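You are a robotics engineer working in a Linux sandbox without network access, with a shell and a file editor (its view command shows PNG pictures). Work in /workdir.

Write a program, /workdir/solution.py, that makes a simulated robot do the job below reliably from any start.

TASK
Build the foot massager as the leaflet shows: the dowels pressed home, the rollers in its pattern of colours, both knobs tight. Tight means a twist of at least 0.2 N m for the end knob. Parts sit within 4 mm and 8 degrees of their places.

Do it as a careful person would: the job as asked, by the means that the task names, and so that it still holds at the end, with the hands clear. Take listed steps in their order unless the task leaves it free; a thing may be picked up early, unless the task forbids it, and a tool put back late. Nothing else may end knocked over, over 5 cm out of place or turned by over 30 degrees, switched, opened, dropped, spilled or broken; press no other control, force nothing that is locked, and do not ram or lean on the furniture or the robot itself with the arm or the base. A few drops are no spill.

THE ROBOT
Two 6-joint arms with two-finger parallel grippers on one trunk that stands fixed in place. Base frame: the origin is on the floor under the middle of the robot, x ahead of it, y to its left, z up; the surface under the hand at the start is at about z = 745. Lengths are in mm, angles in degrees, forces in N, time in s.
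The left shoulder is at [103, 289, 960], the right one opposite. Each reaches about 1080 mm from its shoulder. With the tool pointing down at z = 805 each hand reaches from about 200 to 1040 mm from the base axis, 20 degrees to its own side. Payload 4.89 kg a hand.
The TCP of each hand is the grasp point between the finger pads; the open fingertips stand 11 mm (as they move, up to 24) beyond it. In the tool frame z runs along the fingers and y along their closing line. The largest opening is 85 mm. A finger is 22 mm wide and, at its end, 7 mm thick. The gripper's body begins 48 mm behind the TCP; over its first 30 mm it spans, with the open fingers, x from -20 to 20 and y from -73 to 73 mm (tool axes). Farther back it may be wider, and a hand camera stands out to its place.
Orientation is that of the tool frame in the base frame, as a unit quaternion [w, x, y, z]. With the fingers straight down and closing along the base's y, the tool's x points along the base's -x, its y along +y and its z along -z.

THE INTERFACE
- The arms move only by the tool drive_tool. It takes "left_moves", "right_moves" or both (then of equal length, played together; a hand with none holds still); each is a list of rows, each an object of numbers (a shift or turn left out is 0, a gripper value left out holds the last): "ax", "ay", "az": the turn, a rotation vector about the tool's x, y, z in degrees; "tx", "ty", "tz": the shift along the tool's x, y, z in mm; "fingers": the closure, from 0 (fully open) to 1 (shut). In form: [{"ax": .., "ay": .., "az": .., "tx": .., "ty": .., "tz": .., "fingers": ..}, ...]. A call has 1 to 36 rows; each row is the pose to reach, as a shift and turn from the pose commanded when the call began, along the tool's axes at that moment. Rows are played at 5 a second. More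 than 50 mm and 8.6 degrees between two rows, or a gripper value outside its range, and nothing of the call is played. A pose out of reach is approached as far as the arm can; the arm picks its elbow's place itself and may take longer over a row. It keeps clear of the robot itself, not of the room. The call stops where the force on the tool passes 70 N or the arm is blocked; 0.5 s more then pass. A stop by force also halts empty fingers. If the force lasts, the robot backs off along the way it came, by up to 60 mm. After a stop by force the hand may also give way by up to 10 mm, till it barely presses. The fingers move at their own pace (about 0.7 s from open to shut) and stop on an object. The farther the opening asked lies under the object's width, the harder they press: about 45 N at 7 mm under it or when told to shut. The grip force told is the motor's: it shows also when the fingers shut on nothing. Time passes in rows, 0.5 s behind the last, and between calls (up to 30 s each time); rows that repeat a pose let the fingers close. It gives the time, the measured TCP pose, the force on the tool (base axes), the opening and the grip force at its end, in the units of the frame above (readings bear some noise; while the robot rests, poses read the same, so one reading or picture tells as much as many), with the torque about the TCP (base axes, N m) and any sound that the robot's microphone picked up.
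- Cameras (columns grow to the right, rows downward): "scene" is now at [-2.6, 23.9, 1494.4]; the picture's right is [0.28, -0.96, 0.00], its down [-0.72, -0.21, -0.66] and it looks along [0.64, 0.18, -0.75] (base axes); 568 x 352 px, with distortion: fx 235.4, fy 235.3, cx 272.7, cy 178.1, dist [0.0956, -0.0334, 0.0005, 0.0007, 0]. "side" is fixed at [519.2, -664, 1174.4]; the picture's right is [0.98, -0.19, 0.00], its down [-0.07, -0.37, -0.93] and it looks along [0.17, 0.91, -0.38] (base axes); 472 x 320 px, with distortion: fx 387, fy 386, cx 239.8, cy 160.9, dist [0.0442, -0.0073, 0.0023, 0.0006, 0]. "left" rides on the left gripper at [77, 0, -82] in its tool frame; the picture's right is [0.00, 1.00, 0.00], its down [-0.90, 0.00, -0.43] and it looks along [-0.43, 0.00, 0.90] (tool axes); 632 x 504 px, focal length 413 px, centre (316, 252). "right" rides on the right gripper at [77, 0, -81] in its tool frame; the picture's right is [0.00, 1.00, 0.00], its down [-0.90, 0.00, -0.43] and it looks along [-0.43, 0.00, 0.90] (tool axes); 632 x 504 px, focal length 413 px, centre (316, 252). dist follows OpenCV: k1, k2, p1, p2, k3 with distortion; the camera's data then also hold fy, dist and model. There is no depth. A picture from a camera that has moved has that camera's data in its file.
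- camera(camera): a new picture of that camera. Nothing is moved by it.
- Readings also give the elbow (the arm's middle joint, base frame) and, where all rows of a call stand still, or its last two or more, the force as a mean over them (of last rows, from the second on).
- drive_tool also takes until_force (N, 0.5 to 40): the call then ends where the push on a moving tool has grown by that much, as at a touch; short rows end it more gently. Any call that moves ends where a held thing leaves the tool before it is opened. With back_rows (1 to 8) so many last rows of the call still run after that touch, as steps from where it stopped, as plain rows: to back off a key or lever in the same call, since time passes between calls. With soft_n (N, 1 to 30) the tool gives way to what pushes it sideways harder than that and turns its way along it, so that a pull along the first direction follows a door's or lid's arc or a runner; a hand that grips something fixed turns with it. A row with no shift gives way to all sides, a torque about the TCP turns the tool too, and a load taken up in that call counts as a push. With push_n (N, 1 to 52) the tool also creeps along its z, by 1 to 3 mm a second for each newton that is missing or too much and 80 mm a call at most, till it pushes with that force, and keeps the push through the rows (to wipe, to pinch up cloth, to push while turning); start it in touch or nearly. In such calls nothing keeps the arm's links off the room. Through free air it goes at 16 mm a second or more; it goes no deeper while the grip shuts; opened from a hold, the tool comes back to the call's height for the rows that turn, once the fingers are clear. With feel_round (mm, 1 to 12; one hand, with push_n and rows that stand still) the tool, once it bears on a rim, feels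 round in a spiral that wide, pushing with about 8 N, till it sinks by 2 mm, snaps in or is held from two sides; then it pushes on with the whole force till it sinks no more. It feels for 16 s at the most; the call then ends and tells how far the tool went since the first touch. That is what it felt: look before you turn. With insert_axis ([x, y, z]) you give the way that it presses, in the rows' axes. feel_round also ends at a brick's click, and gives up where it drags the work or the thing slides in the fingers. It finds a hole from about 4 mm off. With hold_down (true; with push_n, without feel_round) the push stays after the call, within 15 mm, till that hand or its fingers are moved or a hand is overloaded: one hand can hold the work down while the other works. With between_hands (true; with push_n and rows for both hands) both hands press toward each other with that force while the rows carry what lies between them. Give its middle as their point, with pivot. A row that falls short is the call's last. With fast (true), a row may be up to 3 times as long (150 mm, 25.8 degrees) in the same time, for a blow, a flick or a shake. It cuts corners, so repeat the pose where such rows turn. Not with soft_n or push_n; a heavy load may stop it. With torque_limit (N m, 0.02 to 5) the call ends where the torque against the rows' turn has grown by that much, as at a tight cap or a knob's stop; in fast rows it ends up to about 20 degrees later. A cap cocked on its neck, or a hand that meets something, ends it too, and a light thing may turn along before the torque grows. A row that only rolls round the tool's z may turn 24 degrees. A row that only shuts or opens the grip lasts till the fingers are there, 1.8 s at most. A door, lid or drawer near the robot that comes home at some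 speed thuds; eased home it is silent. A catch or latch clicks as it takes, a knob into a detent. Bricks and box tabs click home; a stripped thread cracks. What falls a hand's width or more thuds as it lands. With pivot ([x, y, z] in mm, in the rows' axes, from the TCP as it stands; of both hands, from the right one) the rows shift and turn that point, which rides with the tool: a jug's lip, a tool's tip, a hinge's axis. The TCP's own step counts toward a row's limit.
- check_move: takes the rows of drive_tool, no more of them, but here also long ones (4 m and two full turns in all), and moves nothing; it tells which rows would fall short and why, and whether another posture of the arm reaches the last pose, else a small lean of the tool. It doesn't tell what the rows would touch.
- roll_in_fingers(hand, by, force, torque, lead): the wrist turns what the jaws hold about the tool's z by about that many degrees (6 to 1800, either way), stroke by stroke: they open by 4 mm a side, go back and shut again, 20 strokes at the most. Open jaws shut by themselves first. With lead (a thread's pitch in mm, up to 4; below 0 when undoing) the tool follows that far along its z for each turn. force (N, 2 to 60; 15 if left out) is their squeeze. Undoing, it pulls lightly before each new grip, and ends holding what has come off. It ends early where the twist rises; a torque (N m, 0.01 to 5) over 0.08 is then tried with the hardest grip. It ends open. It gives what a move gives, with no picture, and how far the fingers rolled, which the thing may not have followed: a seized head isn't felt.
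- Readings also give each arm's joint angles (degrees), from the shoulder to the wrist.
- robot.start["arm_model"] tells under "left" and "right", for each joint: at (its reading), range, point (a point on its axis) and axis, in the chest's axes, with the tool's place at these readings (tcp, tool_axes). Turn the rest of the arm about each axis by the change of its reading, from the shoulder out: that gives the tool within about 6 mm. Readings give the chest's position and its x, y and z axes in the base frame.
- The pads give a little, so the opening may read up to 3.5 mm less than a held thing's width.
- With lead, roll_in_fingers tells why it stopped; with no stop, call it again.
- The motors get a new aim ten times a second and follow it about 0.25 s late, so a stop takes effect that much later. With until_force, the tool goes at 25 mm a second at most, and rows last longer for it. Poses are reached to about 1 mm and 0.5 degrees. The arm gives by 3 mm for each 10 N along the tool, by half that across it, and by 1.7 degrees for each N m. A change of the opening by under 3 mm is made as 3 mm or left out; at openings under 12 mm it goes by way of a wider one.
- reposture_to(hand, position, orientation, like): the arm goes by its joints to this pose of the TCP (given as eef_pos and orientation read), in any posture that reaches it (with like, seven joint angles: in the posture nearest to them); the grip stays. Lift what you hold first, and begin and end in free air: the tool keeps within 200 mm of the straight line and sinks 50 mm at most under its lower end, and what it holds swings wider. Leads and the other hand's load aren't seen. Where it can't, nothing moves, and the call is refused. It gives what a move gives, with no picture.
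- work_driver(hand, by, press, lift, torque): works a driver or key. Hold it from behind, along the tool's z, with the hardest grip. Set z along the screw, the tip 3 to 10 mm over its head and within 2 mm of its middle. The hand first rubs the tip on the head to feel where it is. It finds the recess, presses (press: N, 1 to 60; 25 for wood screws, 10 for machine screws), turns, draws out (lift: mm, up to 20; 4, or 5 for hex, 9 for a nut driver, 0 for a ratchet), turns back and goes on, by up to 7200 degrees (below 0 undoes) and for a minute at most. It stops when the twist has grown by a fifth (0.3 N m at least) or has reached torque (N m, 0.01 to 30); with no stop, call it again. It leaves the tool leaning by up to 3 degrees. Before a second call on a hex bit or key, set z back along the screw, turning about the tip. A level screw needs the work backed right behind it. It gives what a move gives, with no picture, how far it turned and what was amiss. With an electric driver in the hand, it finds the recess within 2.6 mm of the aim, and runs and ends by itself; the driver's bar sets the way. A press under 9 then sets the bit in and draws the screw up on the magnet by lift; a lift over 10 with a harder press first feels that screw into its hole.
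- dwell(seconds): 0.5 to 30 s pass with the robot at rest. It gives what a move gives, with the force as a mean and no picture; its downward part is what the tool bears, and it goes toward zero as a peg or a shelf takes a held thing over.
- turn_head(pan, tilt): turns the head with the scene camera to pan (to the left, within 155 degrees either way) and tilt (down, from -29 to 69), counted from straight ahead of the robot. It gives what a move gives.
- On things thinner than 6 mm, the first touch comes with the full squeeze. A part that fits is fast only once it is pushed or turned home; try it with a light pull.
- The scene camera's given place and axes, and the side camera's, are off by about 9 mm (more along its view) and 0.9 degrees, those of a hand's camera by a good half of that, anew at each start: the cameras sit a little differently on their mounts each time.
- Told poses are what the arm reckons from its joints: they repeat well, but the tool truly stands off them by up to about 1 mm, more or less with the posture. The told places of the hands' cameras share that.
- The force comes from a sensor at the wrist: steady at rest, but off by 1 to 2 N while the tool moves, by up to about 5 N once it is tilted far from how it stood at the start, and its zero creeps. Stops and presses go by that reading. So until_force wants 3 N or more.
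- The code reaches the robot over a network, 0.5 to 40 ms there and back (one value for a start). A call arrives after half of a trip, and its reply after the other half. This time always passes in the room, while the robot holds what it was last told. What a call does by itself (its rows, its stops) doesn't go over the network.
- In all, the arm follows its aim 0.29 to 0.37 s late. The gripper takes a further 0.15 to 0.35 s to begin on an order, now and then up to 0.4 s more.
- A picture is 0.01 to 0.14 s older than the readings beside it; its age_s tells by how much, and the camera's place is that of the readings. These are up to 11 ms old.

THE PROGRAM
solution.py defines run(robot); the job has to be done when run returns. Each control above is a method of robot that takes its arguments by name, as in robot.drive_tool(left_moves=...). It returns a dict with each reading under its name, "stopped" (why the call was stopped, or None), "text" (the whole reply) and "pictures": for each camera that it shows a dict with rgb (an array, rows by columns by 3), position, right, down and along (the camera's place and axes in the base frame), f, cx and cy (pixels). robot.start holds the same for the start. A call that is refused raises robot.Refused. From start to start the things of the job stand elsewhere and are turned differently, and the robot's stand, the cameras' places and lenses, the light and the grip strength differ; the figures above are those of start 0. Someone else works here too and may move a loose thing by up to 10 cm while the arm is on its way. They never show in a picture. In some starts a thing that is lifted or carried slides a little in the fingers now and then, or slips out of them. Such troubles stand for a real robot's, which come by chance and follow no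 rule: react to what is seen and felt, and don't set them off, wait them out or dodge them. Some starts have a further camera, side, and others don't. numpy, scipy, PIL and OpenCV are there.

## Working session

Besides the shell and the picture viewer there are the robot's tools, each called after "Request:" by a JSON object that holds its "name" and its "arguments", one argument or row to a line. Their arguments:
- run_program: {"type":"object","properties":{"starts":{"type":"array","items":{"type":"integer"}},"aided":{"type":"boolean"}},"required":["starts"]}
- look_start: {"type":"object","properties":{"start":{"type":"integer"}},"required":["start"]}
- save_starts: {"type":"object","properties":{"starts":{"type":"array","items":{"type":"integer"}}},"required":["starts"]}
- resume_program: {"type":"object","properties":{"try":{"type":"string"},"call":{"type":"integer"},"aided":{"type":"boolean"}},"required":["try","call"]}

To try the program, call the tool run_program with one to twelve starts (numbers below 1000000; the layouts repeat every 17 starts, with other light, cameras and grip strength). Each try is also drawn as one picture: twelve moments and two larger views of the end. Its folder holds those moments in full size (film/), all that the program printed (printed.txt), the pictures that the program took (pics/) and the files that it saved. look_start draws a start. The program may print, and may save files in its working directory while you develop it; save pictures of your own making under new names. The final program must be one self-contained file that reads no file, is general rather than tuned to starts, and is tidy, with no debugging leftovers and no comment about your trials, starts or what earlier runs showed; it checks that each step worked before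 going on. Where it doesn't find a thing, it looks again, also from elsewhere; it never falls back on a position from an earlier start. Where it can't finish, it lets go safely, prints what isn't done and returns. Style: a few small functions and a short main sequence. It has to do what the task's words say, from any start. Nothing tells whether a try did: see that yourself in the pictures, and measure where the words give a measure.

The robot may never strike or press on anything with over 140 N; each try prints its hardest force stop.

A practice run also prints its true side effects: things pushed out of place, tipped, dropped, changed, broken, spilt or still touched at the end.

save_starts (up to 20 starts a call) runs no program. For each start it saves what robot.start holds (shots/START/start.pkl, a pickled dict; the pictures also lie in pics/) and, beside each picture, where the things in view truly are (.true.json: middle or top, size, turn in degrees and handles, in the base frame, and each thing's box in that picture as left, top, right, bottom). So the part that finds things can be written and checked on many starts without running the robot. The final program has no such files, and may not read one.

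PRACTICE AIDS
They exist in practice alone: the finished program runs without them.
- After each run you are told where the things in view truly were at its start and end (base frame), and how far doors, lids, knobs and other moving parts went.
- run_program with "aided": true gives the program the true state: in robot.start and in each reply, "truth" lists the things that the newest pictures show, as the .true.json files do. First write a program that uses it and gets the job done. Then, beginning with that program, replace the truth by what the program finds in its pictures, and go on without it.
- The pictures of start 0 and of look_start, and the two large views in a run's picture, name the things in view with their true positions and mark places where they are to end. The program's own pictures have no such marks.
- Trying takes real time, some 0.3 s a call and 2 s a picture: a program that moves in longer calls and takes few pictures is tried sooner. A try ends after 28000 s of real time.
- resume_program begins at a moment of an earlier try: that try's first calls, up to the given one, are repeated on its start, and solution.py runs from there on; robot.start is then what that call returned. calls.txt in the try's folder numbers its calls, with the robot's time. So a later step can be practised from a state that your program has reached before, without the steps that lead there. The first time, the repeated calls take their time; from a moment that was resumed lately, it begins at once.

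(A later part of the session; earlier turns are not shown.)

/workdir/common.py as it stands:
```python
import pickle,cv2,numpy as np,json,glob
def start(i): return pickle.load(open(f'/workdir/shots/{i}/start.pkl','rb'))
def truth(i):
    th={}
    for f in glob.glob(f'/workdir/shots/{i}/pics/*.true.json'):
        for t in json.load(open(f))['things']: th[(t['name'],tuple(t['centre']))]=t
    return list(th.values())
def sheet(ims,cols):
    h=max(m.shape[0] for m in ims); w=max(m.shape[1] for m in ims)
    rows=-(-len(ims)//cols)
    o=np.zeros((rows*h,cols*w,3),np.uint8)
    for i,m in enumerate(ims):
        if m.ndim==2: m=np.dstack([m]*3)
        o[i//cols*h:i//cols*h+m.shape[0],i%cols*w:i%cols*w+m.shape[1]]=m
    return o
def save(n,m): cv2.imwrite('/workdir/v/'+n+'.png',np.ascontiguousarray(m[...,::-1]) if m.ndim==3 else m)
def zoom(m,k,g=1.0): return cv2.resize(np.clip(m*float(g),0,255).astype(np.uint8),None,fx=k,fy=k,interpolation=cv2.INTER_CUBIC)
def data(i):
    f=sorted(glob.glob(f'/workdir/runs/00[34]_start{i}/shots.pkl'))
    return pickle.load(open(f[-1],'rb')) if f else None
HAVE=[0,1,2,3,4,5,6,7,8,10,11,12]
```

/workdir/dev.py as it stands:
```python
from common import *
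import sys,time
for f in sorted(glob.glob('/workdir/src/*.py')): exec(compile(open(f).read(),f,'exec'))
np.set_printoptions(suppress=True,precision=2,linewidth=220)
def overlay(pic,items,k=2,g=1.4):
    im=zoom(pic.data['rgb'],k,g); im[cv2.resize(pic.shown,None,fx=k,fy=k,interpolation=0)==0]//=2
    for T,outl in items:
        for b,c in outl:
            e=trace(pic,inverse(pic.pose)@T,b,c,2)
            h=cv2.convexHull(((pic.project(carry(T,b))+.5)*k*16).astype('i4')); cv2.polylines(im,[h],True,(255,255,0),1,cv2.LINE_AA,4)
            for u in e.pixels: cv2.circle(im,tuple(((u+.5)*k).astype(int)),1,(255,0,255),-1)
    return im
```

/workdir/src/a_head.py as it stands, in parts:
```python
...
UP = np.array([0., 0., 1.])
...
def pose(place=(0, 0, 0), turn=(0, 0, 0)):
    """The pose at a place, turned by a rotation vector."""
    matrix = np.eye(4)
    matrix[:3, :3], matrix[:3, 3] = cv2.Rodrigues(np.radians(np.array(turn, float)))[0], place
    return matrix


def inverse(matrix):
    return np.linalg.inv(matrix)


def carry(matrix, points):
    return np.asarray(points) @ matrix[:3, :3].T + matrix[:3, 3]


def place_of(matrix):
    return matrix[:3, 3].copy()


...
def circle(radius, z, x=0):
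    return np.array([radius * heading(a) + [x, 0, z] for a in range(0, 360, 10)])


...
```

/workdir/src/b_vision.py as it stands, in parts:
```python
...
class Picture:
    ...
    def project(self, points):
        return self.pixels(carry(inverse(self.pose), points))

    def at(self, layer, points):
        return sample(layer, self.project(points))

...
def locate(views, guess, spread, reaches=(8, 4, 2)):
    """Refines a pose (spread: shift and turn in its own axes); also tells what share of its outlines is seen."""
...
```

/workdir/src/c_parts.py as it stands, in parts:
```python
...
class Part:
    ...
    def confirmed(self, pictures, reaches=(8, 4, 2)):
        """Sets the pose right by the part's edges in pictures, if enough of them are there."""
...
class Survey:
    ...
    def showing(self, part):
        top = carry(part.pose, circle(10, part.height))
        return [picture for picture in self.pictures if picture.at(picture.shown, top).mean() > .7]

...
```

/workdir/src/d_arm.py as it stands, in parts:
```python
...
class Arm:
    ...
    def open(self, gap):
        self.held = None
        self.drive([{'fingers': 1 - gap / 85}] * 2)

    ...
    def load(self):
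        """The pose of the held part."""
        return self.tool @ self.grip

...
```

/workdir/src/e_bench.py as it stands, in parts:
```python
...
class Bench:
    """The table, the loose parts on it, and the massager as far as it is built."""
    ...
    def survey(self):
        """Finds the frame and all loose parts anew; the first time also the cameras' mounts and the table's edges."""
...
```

Request:
{"name": "run_program", "arguments": {
  "starts": [1,9,12,16],
  "aided": true
}}

```text
start 1: the program ran to its end; ended at 40 s after 28 calls; force stops 0; side effects: none; picture: runs/010_start1/film.png
truly, at the start (base frame, mm): massager frame middle [673.0, -333.0, 827.0], turned -135.0 degrees; ribbed roller middle [501.0, -399.0, 765.0], turned 156.0 degrees; ribbed roller middle [991.0, -174.0, 765.0], turned -24.0 degrees; ribbed roller middle [748.0, -352.0, 765.0], turned 35.0 degrees; brown studded roller middle [908.0, -102.0, 760.0], turned 21.0 degrees; red studded roller middle [753.0, -174.0, 760.0], turned -93.0 degrees; brown studded roller middle [573.0, -239.0, 760.0], turned -79.0 degrees; red studded roller middle [552.0, -500.0, 760.0], turned 59.0 degrees; red studded roller middle [822.0, -297.0, 760.0], turned -31.0 degrees; brown studded roller middle [382.0, -511.0, 760.0], turned -164.0 degrees; red studded roller middle [351.0, -594.0, 760.0], turned -101.0 degrees; brown studded roller middle [658.0, -224.0, 760.0], turned 32.0 degrees; ribbed roller middle [904.0, -208.0, 765.0], turned 129.0 degrees; ribbed roller middle [395.0, -431.0, 765.0], turned -30.0 degrees; ribbed roller middle [489.0, -617.0, 765.0], turned -35.0 degrees; side rail middle [911.0, -345.0, 753.0], turned -140.0 degrees
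truly, at the end (base frame, mm): massager frame middle [673.0, -333.0, 827.0], turned -135.0 degrees; ribbed roller middle [501.0, -399.0, 765.0], turned 156.0 degrees; ribbed roller middle [991.0, -174.0, 765.0], turned -24.0 degrees; ribbed roller middle [748.0, -352.0, 765.0], turned 35.0 degrees; brown studded roller middle [908.0, -102.0, 760.0], turned 21.0 degrees; red studded roller middle [753.0, -174.0, 760.0], turned -93.0 degrees; brown studded roller middle [573.0, -239.0, 760.0], turned -79.0 degrees; red studded roller middle [552.0, -500.0, 760.0], turned 59.0 degrees; red studded roller middle [822.0, -297.0, 760.0], turned -31.0 degrees; brown studded roller middle [382.0, -511.0, 760.0], turned -164.0 degrees; red studded roller middle [351.0, -594.0, 760.0], turned -101.0 degrees; brown studded roller middle [658.0, -224.0, 760.0], turned 32.0 degrees; ribbed roller middle [904.0, -208.0, 765.0], turned 129.0 degrees; ribbed roller middle [395.0, -431.0, 765.0], turned -30.0 degrees; ribbed roller middle [489.0, -617.0, 765.0], turned -35.0 degrees; side rail middle [911.0, -345.0, 753.0], turned -140.0 degrees

start 9: the program ran to its end; ended at 41 s after 28 calls; force stops 0; side effects: none; picture: runs/010_start9/film.png
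truly, at the start (base frame, mm): massager frame middle [619.0, 179.0, 827.0], turned -92.0 degrees; ribbed roller middle [663.0, 476.0, 765.0], turned -124.0 degrees; ribbed roller middle [575.0, 495.0, 765.0], turned 174.0 degrees; ribbed roller middle [621.0, -167.0, 765.0], turned 1.0 degrees; brown studded roller middle [533.0, 387.0, 760.0], turned 101.0 degrees; red studded roller middle [463.0, 182.0, 760.0], turned -150.0 degrees; brown studded roller middle [643.0, -16.0, 760.0], turned -114.0 degrees; red studded roller middle [518.0, -131.0, 760.0], turned 14.0 degrees; red studded roller middle [727.0, 412.0, 760.0], turned -11.0 degrees; brown studded roller middle [670.0, -95.0, 760.0], turned 110.0 degrees; red studded roller middle [493.0, -23.0, 760.0], turned 88.0 degrees; brown studded roller middle [628.0, 355.0, 760.0], turned 32.0 degrees; ribbed roller middle [537.0, 141.0, 765.0], turned 113.0 degrees; ribbed roller middle [730.0, -224.0, 765.0], turned 136.0 degrees; ribbed roller middle [513.0, 55.0, 765.0], turned 57.0 degrees; side rail middle [775.0, 207.0, 753.0], turned 74.0 degrees
truly, at the end (base frame, mm): massager frame middle [619.0, 179.0, 827.0], turned -92.0 degrees; ribbed roller middle [663.0, 476.0, 765.0], turned -124.0 degrees; ribbed roller middle [575.0, 495.0, 765.0], turned 174.0 degrees; ribbed roller middle [621.0, -167.0, 765.0], turned 1.0 degrees; brown studded roller middle [533.0, 387.0, 760.0], turned 101.0 degrees; red studded roller middle [463.0, 182.0, 760.0], turned -150.0 degrees; brown studded roller middle [643.0, -16.0, 760.0], turned -114.0 degrees; red studded roller middle [518.0, -131.0, 760.0], turned 14.0 degrees; red studded roller middle [727.0, 412.0, 760.0], turned -11.0 degrees; brown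 studded roller middle [670.0, -95.0, 760.0], turned 110.0 degrees; red studded roller middle [493.0, -23.0, 760.0], turned 88.0 degrees; brown studded roller middle [628.0, 355.0, 760.0], turned 32.0 degrees; ribbed roller middle [537.0, 141.0, 765.0], turned 113.0 degrees; ribbed roller middle [730.0, -224.0, 765.0], turned 136.0 degrees; ribbed roller middle [513.0, 55.0, 765.0], turned 57.0 degrees; side rail middle [775.0, 207.0, 753.0], turned 74.0 degrees

start 12: the program ran to its end; ended at 40 s after 28 calls; force stops 0; side effects: none; picture: runs/010_start12/film.png
truly, at the start (base frame, mm): massager frame middle [717.0, 131.0, 827.0], turned 100.0 degrees; ribbed roller middle [663.0, 306.0, 765.0], turned -21.0 degrees; ribbed roller middle [617.0, 100.0, 765.0], turned -138.0 degrees; ribbed roller middle [982.0, 84.0, 765.0], turned -82.0 degrees; brown studded roller middle [845.0, 252.0, 760.0], turned -94.0 degrees; red studded roller middle [655.0, 486.0, 760.0], turned 140.0 degrees; brown studded roller middle [887.0, -93.0, 760.0], turned -141.0 degrees; red studded roller middle [839.0, -27.0, 760.0], turned -86.0 degrees; red studded roller middle [789.0, 358.0, 760.0], turned -13.0 degrees; brown studded roller middle [805.0, -260.0, 760.0], turned -97.0 degrees; red studded roller middle [718.0, -220.0, 760.0], turned -5.0 degrees; brown studded roller middle [786.0, 466.0, 760.0], turned -8.0 degrees; ribbed roller middle [895.0, 468.0, 765.0], turned 42.0 degrees; ribbed roller middle [707.0, -92.0, 765.0], turned -33.0 degrees; ribbed roller middle [1021.0, -178.0, 765.0], turned 38.0 degrees; side rail middle [915.0, 195.0, 753.0], turned -90.0 degrees
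truly, at the end (base frame, mm): massager frame middle [717.0, 131.0, 827.0], turned 100.0 degrees; ribbed roller middle [663.0, 306.0, 765.0], turned -21.0 degrees; ribbed roller middle [617.0, 100.0, 765.0], turned -138.0 degrees; ribbed roller middle [982.0, 84.0, 765.0], turned -82.0 degrees; brown studded roller middle [845.0, 252.0, 760.0], turned -94.0 degrees; red studded roller middle [655.0, 486.0, 760.0], turned 140.0 degrees; brown studded roller middle [887.0, -93.0, 760.0], turned -141.0 degrees; red studded roller middle [839.0, -27.0, 760.0], turned -86.0 degrees; red studded roller middle [789.0, 358.0, 760.0], turned -13.0 degrees; brown studded roller middle [805.0, -260.0, 760.0], turned -97.0 degrees; red studded roller middle [718.0, -220.0, 760.0], turned -5.0 degrees; brown studded roller middle [786.0, 466.0, 760.0], turned -8.0 degrees; ribbed roller middle [895.0, 468.0, 765.0], turned 42.0 degrees; ribbed roller middle [707.0, -92.0, 765.0], turned -33.0 degrees; ribbed roller middle [1021.0, -178.0, 765.0], turned 38.0 degrees; side rail middle [915.0, 195.0, 753.0], turned -90.0 degrees

start 16: the program ran to its end; ended at 39 s after 28 calls; force stops 0; side effects: none; picture: runs/010_start16/film.png
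truly, at the start (base frame, mm): massager frame middle [510.0, 108.0, 827.0], turned -94.0 degrees; ribbed roller middle [498.0, 345.0, 765.0], turned -91.0 degrees; ribbed roller middle [682.0, 397.0, 765.0], turned 122.0 degrees; ribbed roller middle [388.0, -80.0, 765.0], turned -173.0 degrees; brown studded roller middle [407.0, 36.0, 760.0], turned -35.0 degrees; red studded roller middle [576.0, 316.0, 760.0], turned 154.0 degrees; brown studded roller middle [402.0, -179.0, 760.0], turned 179.0 degrees; red studded roller middle [687.0, -192.0, 760.0], turned 9.0 degrees; red studded roller middle [728.0, 216.0, 760.0], turned 92.0 degrees; brown studded roller middle [476.0, -143.0, 760.0], turned -178.0 degrees; red studded roller middle [393.0, 221.0, 760.0], turned -110.0 degrees; brown studded roller middle [404.0, 309.0, 760.0], turned -135.0 degrees; ribbed roller middle [594.0, 209.0, 765.0], turned -137.0 degrees; ribbed roller middle [489.0, -52.0, 765.0], turned 8.0 degrees; ribbed roller middle [548.0, -158.0, 765.0], turned -48.0 degrees; side rail middle [665.0, 195.0, 753.0], turned -90.0 degrees
truly, at the end (base frame, mm): massager frame middle [510.0, 108.0, 827.0], turned -94.0 degrees; ribbed roller middle [498.0, 345.0, 765.0], turned -91.0 degrees; ribbed roller middle [682.0, 397.0, 765.0], turned 122.0 degrees; ribbed roller middle [388.0, -80.0, 765.0], turned -173.0 degrees; brown studded roller middle [407.0, 36.0, 760.0], turned -35.0 degrees; red studded roller middle [576.0, 316.0, 760.0], turned 154.0 degrees; brown studded roller middle [402.0, -179.0, 760.0], turned 179.0 degrees; red studded roller middle [687.0, -192.0, 760.0], turned 9.0 degrees; red studded roller middle [728.0, 216.0, 760.0], turned 92.0 degrees; brown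 studded roller middle [476.0, -143.0, 760.0], turned -178.0 degrees; red studded roller middle [393.0, 221.0, 760.0], turned -110.0 degrees; brown studded roller middle [404.0, 309.0, 760.0], turned -135.0 degrees; ribbed roller middle [594.0, 209.0, 765.0], turned -137.0 degrees; ribbed roller middle [489.0, -52.0, 765.0], turned 8.0 degrees; ribbed roller middle [548.0, -158.0, 765.0], turned -48.0 degrees; side rail middle [665.0, 195.0, 753.0], turned -90.0 degrees
```

```bash
cd /workdir && tail -n 30 runs/010_start*/log.txt | cut -c1-220
```

```text
==> runs/010_start1/log.txt <==
{'rail': 1, 'stand': 1, 'dowel': 2, 'brown': 4, 'ribbed': 6, 'red': 4, 'knob': 2} [ 672.61 -332.69  745.  ] 45.38751797042311 [859.13 113.14 745.  ] 0.5857605177993528

==> runs/010_start12/log.txt <==
{'rail': 1, 'stand': 1, 'ribbed': 6, 'red': 4, 'brown': 4, 'knob': 2} [716.35 129.15 745.  ] 100.45237902212797 [582.5 582.5 745. ] 0.7811320754716982

==> runs/010_start16/log.txt <==
{'rail': 1, 'stand': 1, 'ribbed': 6, 'red': 4, 'brown': 4, 'knob': 2} [508.29 108.14 745.  ] 86.29906721331005 [322.45 580.34 745.  ] 0.7233644859813084

==> runs/010_start9/log.txt <==
{'rail': 1, 'stand': 1, 'red': 3, 'brown': 5, 'ribbed': 6, 'knob': 2} [618.01 177.82 745.  ] 87.68791439819148 [427.5 582.5 745. ] 0.6967071057192374
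```

```bash
cd /workdir && cat >> dev.py <<'E'
def say(*a): print(*a)
class Replay:
    class Refused(Exception): pass
    class End(BaseException): pass
    def __init__(s,run):
        s.start,s.calls=pickle.load(open(glob.glob(f'/workdir/runs/{run}*/calls.pkl')[0],'rb')); s.n=0; s.truth=None
    def reply(s,n):
        o=dict(s.calls[n][2])
        if o.get('pictures'): o['pictures']={k:dict(p,rgb=cv2.imdecode(p['rgb'],1)) for k,p in o['pictures'].items()}
        return o
    def __getattr__(s,name):
        def call(**kw):
            if s.n>=len(s.calls) or s.calls[s.n][0]!=name: raise s.End(f'diverged at {s.n}')
            s.n+=1; o=s.reply(s.n-1); s.truth=o.get('truth') or s.truth; s.t=o.get('t',0); return o
        return call
E
cat > t7.py <<'E'
from dev import *
ims=[]
for k in (1,9,12,16):
    r=Replay(f'010_start{k}/'); b=Bench(r); b.survey(); S=b.map
    st=[p for p in b.parts if p.kind=='stand'][0]
    ds=[Part('dowel', st.pose @ pose((x, 0, 4))) for x in (-27, 27)]
    for d in ds:
        d.confirmed(S.showing(st)); q,sh=locate([(p,d.outlines) for p in S.showing(st)],d.pose,(2,2,3,3,3,0),(12,8,4,2))
        print(k,'stand',round(st.share,2),'dowel',round(d.share,2),'free',round(sh,2),carry(inverse(st.pose),place_of(q)),carry(inverse(st.pose)@q,(0,0,143))); d.pose=q
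    for p in S.showing(st)[:3]:
        c=(p.project(st.place+UP*70)*2).astype(int); im=np.pad(overlay(p,[(x.pose,x.outlines) for x in ds+[st]]),((300,300),(300,300),(0,0)))
        ims.append(im[c[1]+100:c[1]+500,c[0]+150:c[0]+450])
    if k==9:
        for p in b.parts:
            if p.kind in('red','brown'):
                ring=carry(p.pose,circle(12,30)); print(p.kind,p.place,np.array([np.median(a.at(a.warm,ring)) for a in S.showing(p)]))
save('a',sheet(ims,6))
E
python3 t7.py
```

```text
Traceback (most recent call last):
  File "/workdir/t7.py", line 4, in <module>
    r=Replay(f'010_start{k}/'); b=Bench(r); b.survey(); S=b.map
  File "/workdir/dev.py", line 18, in __init__
    s.start,s.calls=pickle.load(open(glob.glob(f'/workdir/runs/{run}*/calls.pkl')[0],'rb')); s.n=0; s.truth=None
                                     ~~~~~~~~~~~~~~~~~~~~~~~~~~~~~~~~~~~~~~~~~~~~^^^
IndexError: list index out of range
```

View /workdir/v/a.png

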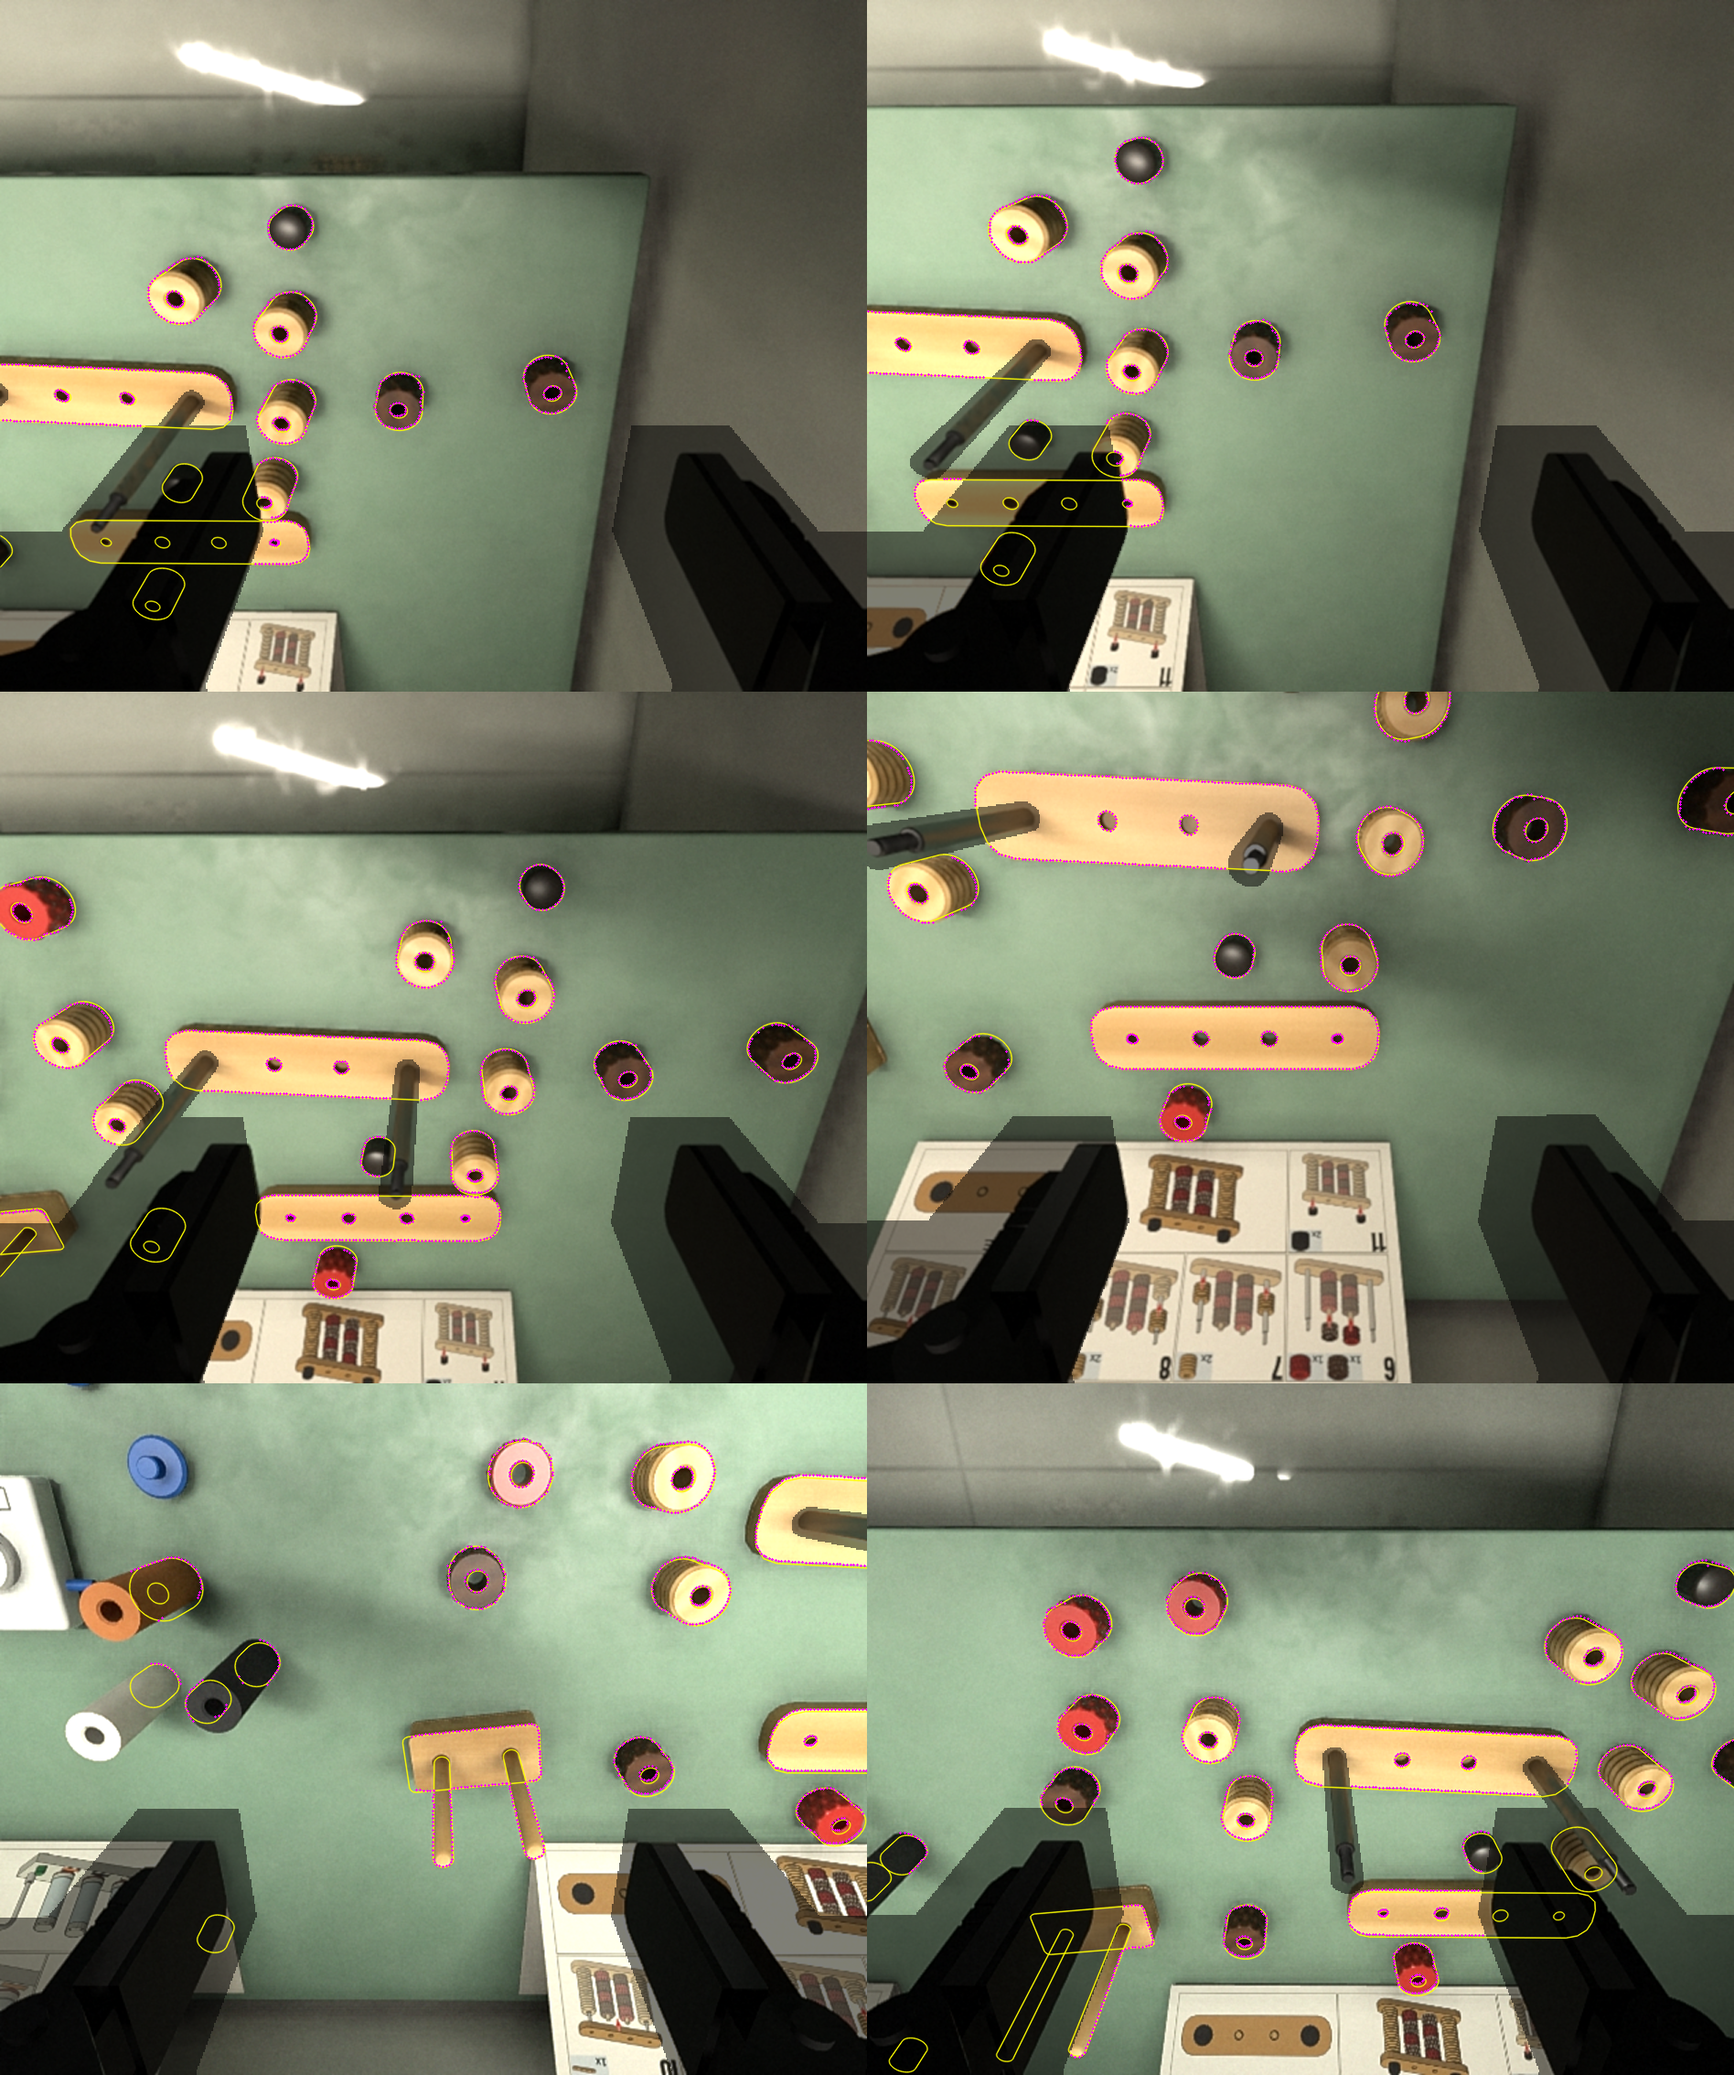

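```bash
cd /workdir && sed -i "s#glob.glob(f'/workdir/runs/{run}\*/calls.pkl')\[0\]#f'/workdir/runs/{run}/calls.pkl'#" dev.py && ls -la runs/010_start1/ && python3 t7.py
```

```text
total 8820
drwxr-xr-x  4 agent agent    4096 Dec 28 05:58 .
drwxr-xr-x 26 agent agent    4096 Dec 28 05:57 ..
-rw-r--r--  1 agent agent 7871692 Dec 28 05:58 calls.pkl
-rw-r--r--  1 agent agent     526 Jan  1  1970 calls.txt
drwxr-xr-x  2 agent agent    4096 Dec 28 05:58 film
-rw-r--r--  1 agent agent 1095563 Jan  1  1970 film.png
-rw-r--r--  1 agent agent     168 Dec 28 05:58 log.txt
drwxr-xr-x  2 agent agent    4096 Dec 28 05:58 pics
-rw-r--r--  1 agent agent       0 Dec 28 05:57 printed.txt
-rw-r--r--  1 agent agent   34761 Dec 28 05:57 solution.py
1 stand 0.91 dowel 0.59 free 0.58 [-26.32   0.41   3.93] [-26.9    0.38 146.92]
1 stand 0.91 dowel 0.63 free 0.63 [27.13  0.49  3.96] [ 26.96   0.14 146.96]
9 stand 0.7 dowel 0.45 free 0.44 [-26.4    1.29   3.08] [-26.36   0.24 146.08]
9 stand 0.7 dowel 0.47 free 0.47 [27.29 -0.04  3.92] [ 27.3    0.84 146.92]
red [462.57 180.53 745.  ] [0.69 1.41 1.14 0.53]
brown [492.39 -23.66 745.  ] [0.76 0.99 0.59 0.6 ]
red [ 517.28 -132.34  745.  ] [1.03 0.71 0.82]
brown [532.09 386.13 745.  ] [0.36 0.34 0.47 0.46]
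brown [626.14 353.97 745.  ] [0.43 0.43 0.49 0.48]
red [726.02 411.02 745.  ] [1.37 1.36 1.12 1.29 1.4 ]
brown [642.43 -16.64 745.  ] [0.44 0.45 0.42 0.44 0.36]
brown [670.08 -95.65 745.  ] [0.47 0.36 0.45 0.44 0.47 0.4  0.3  0.33]
12 stand 0.79 dowel 0.47 free 0.47 [-26.66   0.92   4.74] [-27.24   1.27 147.74]
12 stand 0.79 dowel 0.44 free 0.44 [26.85  1.23  4.25] [ 27.27   0.78 147.24]
16 stand 0.76 dowel 0.35 free 0.35 [-26.     0.58   4.14] [-26.77  -0.05 147.14]
16 stand 0.76 dowel 0.37 free 0.36 [27.36  0.04  4.75] [ 27.42  -0.04 147.75]
```

```bash
cd /workdir && ls && cat mk.sh && wc -l src/*.py devlog.py dev.py && cat src/a_head.py src/b_vision.py
```

```text
cal.pkl
cal1.py
cal2.py
common.py
dev.py
devlog.py
exp1.py
exp2.py
exp3.py
exp4.py
exp5.py
exp6.py
lib0.py
mk.sh
pics
runs
shots
solution.py
src
start0
t1.py
t2.py
t3.py
t4.py
t5.py
t6.py
t7.py
tri.py
v
vis.py
#!/bin/sh
# mk.sh [extra files]: builds solution.py
cd /workdir && cat src/*.py "$@" > solution.py && python3 -c "import ast;ast.parse(open('/workdir/solution.py').read())" && wc -l solution.py
   82 src/a_head.py
  119 src/b_vision.py
  211 src/c_parts.py
  153 src/d_arm.py
  118 src/e_bench.py
   27 devlog.py
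   27 dev.py
  737 total
"""Builds the foot massager: dowels, rollers in the leaflet's pattern, side rail, knobs.

Lengths are in mm, angles in degrees, forces in N. A pose is a 4 x 4 matrix; that of a part
has its origin in the middle of the underside, with z up.
"""
import math
from collections import namedtuple
from copy import copy
from itertools import islice, product

import cv2
import numpy as np
from scipy.optimize import least_squares
from scipy.spatial.transform import Rotation

UP = np.array([0., 0., 1.])
TABLE = 745.
DOWELS, RODS = (27, -27), (81, -81)                     # along the frame, left one first
BASE_TOP, SHOULDER, DOWEL_TOP, ROD_TOP = 16, 138, 150, 164      # above the table
PITCH = 1.25
STUDDED_LAYERS = [('brown', 'red'), ('red', 'brown')] * 2
RIBBED_LAYERS = [('ribbed', 'ribbed')] * 3


class Setback(Exception):
    """A step went wrong in a way that a fresh look and another attempt may put right."""


# ---------------------------------------------------------------- geometry

def wrap(angle):
    return (angle + 180) % 360 - 180


def heading(angle):
    return np.array([math.cos(math.radians(angle)), math.sin(math.radians(angle)), 0.])


def azimuth(vector):
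    return math.degrees(math.atan2(vector[1], vector[0]))


def pose(place=(0, 0, 0), turn=(0, 0, 0)):
    """The pose at a place, turned by a rotation vector."""
    matrix = np.eye(4)
    matrix[:3, :3], matrix[:3, 3] = cv2.Rodrigues(np.radians(np.array(turn, float)))[0], place
    return matrix


def inverse(matrix):
    return np.linalg.inv(matrix)


def carry(matrix, points):
    return np.asarray(points) @ matrix[:3, :3].T + matrix[:3, 3]


def place_of(matrix):
    return matrix[:3, 3].copy()


def yaw_of(matrix):
    return azimuth(matrix[:3, 0])


def circle(radius, z, x=0):
    return np.array([radius * heading(a) + [x, 0, z] for a in range(0, 360, 10)])


def cylinder(radius, bottom, top, x=0):
    return np.vstack([circle(radius, bottom, x), circle(radius, top, x)])


def slab(length, width, radius, z):
    corner = np.array([radius * heading(a) + [length / 2 - radius, width / 2 - radius, z] for a in (0, 30, 60, 90)])
    return np.vstack([corner * [i, j, 1] for i, j in product((1, -1), repeat=2)])


def box(*spans):
    return np.array(list(product(*spans)), float)


# ---------------------------------------------------------------- pictures

class Picture:
    """A camera picture with its pose and its colours relative to the green table top."""

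    def __init__(self, data, mount=pose(), tool=None):
        self.data, self.tool = data, tool
        self.told = pose(data['position'])
        self.told[:3, :3] = np.column_stack([data['right'], data['down'], data['along']])
        self.pose = self.told @ mount
        self.rgb = cv2.GaussianBlur(data['rgb'].astype('f4'), (0, 0), .8)
        red, green, blue = cv2.split(cv2.GaussianBlur(self.rgb, (0, 0), .9) + 3)
        warm, cold = np.log(red / green), np.log(blue / green)
        lit = (green > np.percentile(green, 30)) & (cold < .15)
        top = lit & (warm < np.percentile(warm[lit], 8) + .07)
        self.warm, self.cold = warm - np.median(warm[top]), cold - np.median(cold[top])
        self.light = green / np.median(green[top])
        around = cv2.morphologyEx(np.minimum(self.light, 1), cv2.MORPH_CLOSE, np.ones((61, 61)))
        self.table = ((self.warm < .11) & (self.cold < .2) & (self.light > .5 * around)).astype('f4')
        self.shown = np.ones_like(self.table)

    def pixels(self, points):
        """Where points given in the camera's own frame appear."""
        ray = points[..., :2] / np.maximum(points[..., 2:], 1)
        if 'dist' in self.data:
            square = np.minimum((ray ** 2).sum(-1, keepdims=True), 2.2)
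            ray = ray * (1 + self.data['dist'][0] * square + self.data['dist'][1] * square ** 2)
        return ray * self.data['f'] + [self.data['cx'] - .5, self.data['cy'] - .5]

    def project(self, points):
        return self.pixels(carry(inverse(self.pose), points))

    def at(self, layer, points):
        return sample(layer, self.project(points))

    def without(self, bodies):
        """The same picture, with what lies in line with some convex bodies marked as not shown."""
        masked = copy(self)
        masked.shown = self.shown.copy()
        for body in bodies:
            cv2.fillConvexPoly(masked.shown, cv2.convexHull(self.project(body).clip(-9000, 9000).astype('i4')), 0)
        return masked


def sample(layer, pixels, how=cv2.INTER_LINEAR):
    return cv2.remap(layer, np.atleast_2d(pixels).reshape(-1, pixels.shape[-2], 2).astype('f4'), None, how)


# An outline is a convex body with the mix of red, green and blue that is greater inside than around it.
BRIGHT, HOLE, DARK, WARM, ANY = (1, 0, 0), (-1, 0, 0), (0, -1, 0), (2, -2, 0), None
Edge = namedtuple('Edge', 'points normals pixels tried')


def trace(picture, in_camera, body, cue, reach):
    """Finds the edge of a body within some pixels of where it is expected."""
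    corners = picture.pixels(carry(in_camera, body))
    ring = cv2.convexHull(corners.astype('f4'), returnPoints=False)[:, 0]
    ring = np.r_[ring, ring[0]]
    way = np.r_[0, np.cumsum(np.linalg.norm(np.diff(corners[ring], axis=0), axis=1))]
    stops = np.linspace(0, way[-1], int(np.clip(way[-1] / 2.5, 16, 240)), endpoint=False)
    side = np.searchsorted(way, stops, 'right') - 1
    share = ((stops - way[side]) / np.diff(way)[side])[:, None]
    points = body[ring[side]] * (1 - share) + body[ring[side + 1]] * share
    normals = np.diff(corners[ring], axis=0)[side, ::-1] * [1, -1] / np.diff(way)[side, None]
    steps = np.arange(-reach - 1.5, reach + 1.6, .5)
    expected = picture.pixels(carry(in_camera, points))
    lines = expected[:, None] + normals[:, None] * steps[:, None]
    rgb = sample(picture.rgb, lines, cv2.INTER_CUBIC)
    fall = (rgb[:, :-4] - rgb[:, 4:]) / (rgb.mean((1, 2), keepdims=True) + 10)
    fall = fall @ cue if cue else np.linalg.norm(fall, axis=2) / 1.5
    low, mid, high = fall[:, :-2], fall[:, 1:-1], fall[:, 2:]
    peaks = mid * (mid > .08) * (mid >= low) * (mid >= high) * np.exp(-.5 * (steps[3:-3] / reach) ** 2)
    best = np.arange(len(stops)), peaks.argmax(1)
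    offset = steps[3:-3][best[1]] + .25 * (low - high)[best] / np.minimum((low + high - 2 * mid)[best], -1e-6)
    shown = sample(picture.shown, lines, cv2.INTER_NEAREST).all(1)
    good = shown & (peaks[best] > 0)
    return Edge(points[good], normals[good], (expected + normals * offset[:, None])[good], shown.sum())


def fit(views, placing, spread, reaches):
    """Fits unknowns of the given spread, so that the outlines of each (picture, outlines) meet its edges.

    placing(unknowns) gives the pose of each view's outlines in its camera.
    Returns the unknowns and, for each view and outline, how many edge points agree and how many were tried.
    """
    spread = np.array(spread, float)
    x = np.zeros(len(spread))

    def misses(x):
        return [[((picture.pixels(carry(placed, edge.points)) - edge.pixels) * edge.normals).sum(1) for edge in found]
                for (picture, _), placed, found in zip(views, placing(x * spread), edges)]

    def cost(x):
        miss = np.concatenate([part for view in misses(x) for part in view]) * 4 / reach
        return np.r_[np.sign(miss) * np.sqrt(np.log1p(miss ** 2)), 2 * x]

    for reach in reaches:
        edges = [[trace(picture, placed, body, cue, reach) for body, cue in outlines]
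                 for (picture, outlines), placed in zip(views, placing(x * spread))]
        x = least_squares(cost, x, method='lm', xtol=1e-4, ftol=1e-4).x
    return x * spread, [np.array([[(abs(miss) < 1.3).sum(), edge.tried] for miss, edge in zip(*view)])
                        for view in zip(misses(x), edges)]


def locate(views, guess, spread, reaches=(8, 4, 2)):
    """Refines a pose (spread: shift and turn in its own axes); also tells what share of its outlines is seen."""
    free = np.flatnonzero(spread)
    cameras = [inverse(picture.pose) for picture, _ in views]

    def moved(x):
        change = np.zeros(6)
        change[free] = x
        return guess @ pose(change[:3], change[3:])

    x, counts = fit(views, lambda x: cameras @ moved(x), np.array(spread)[free], reaches)
    agreed, tried = np.vstack(counts).sum(0)
    return moved(x), agreed / max(tried, 30)
```

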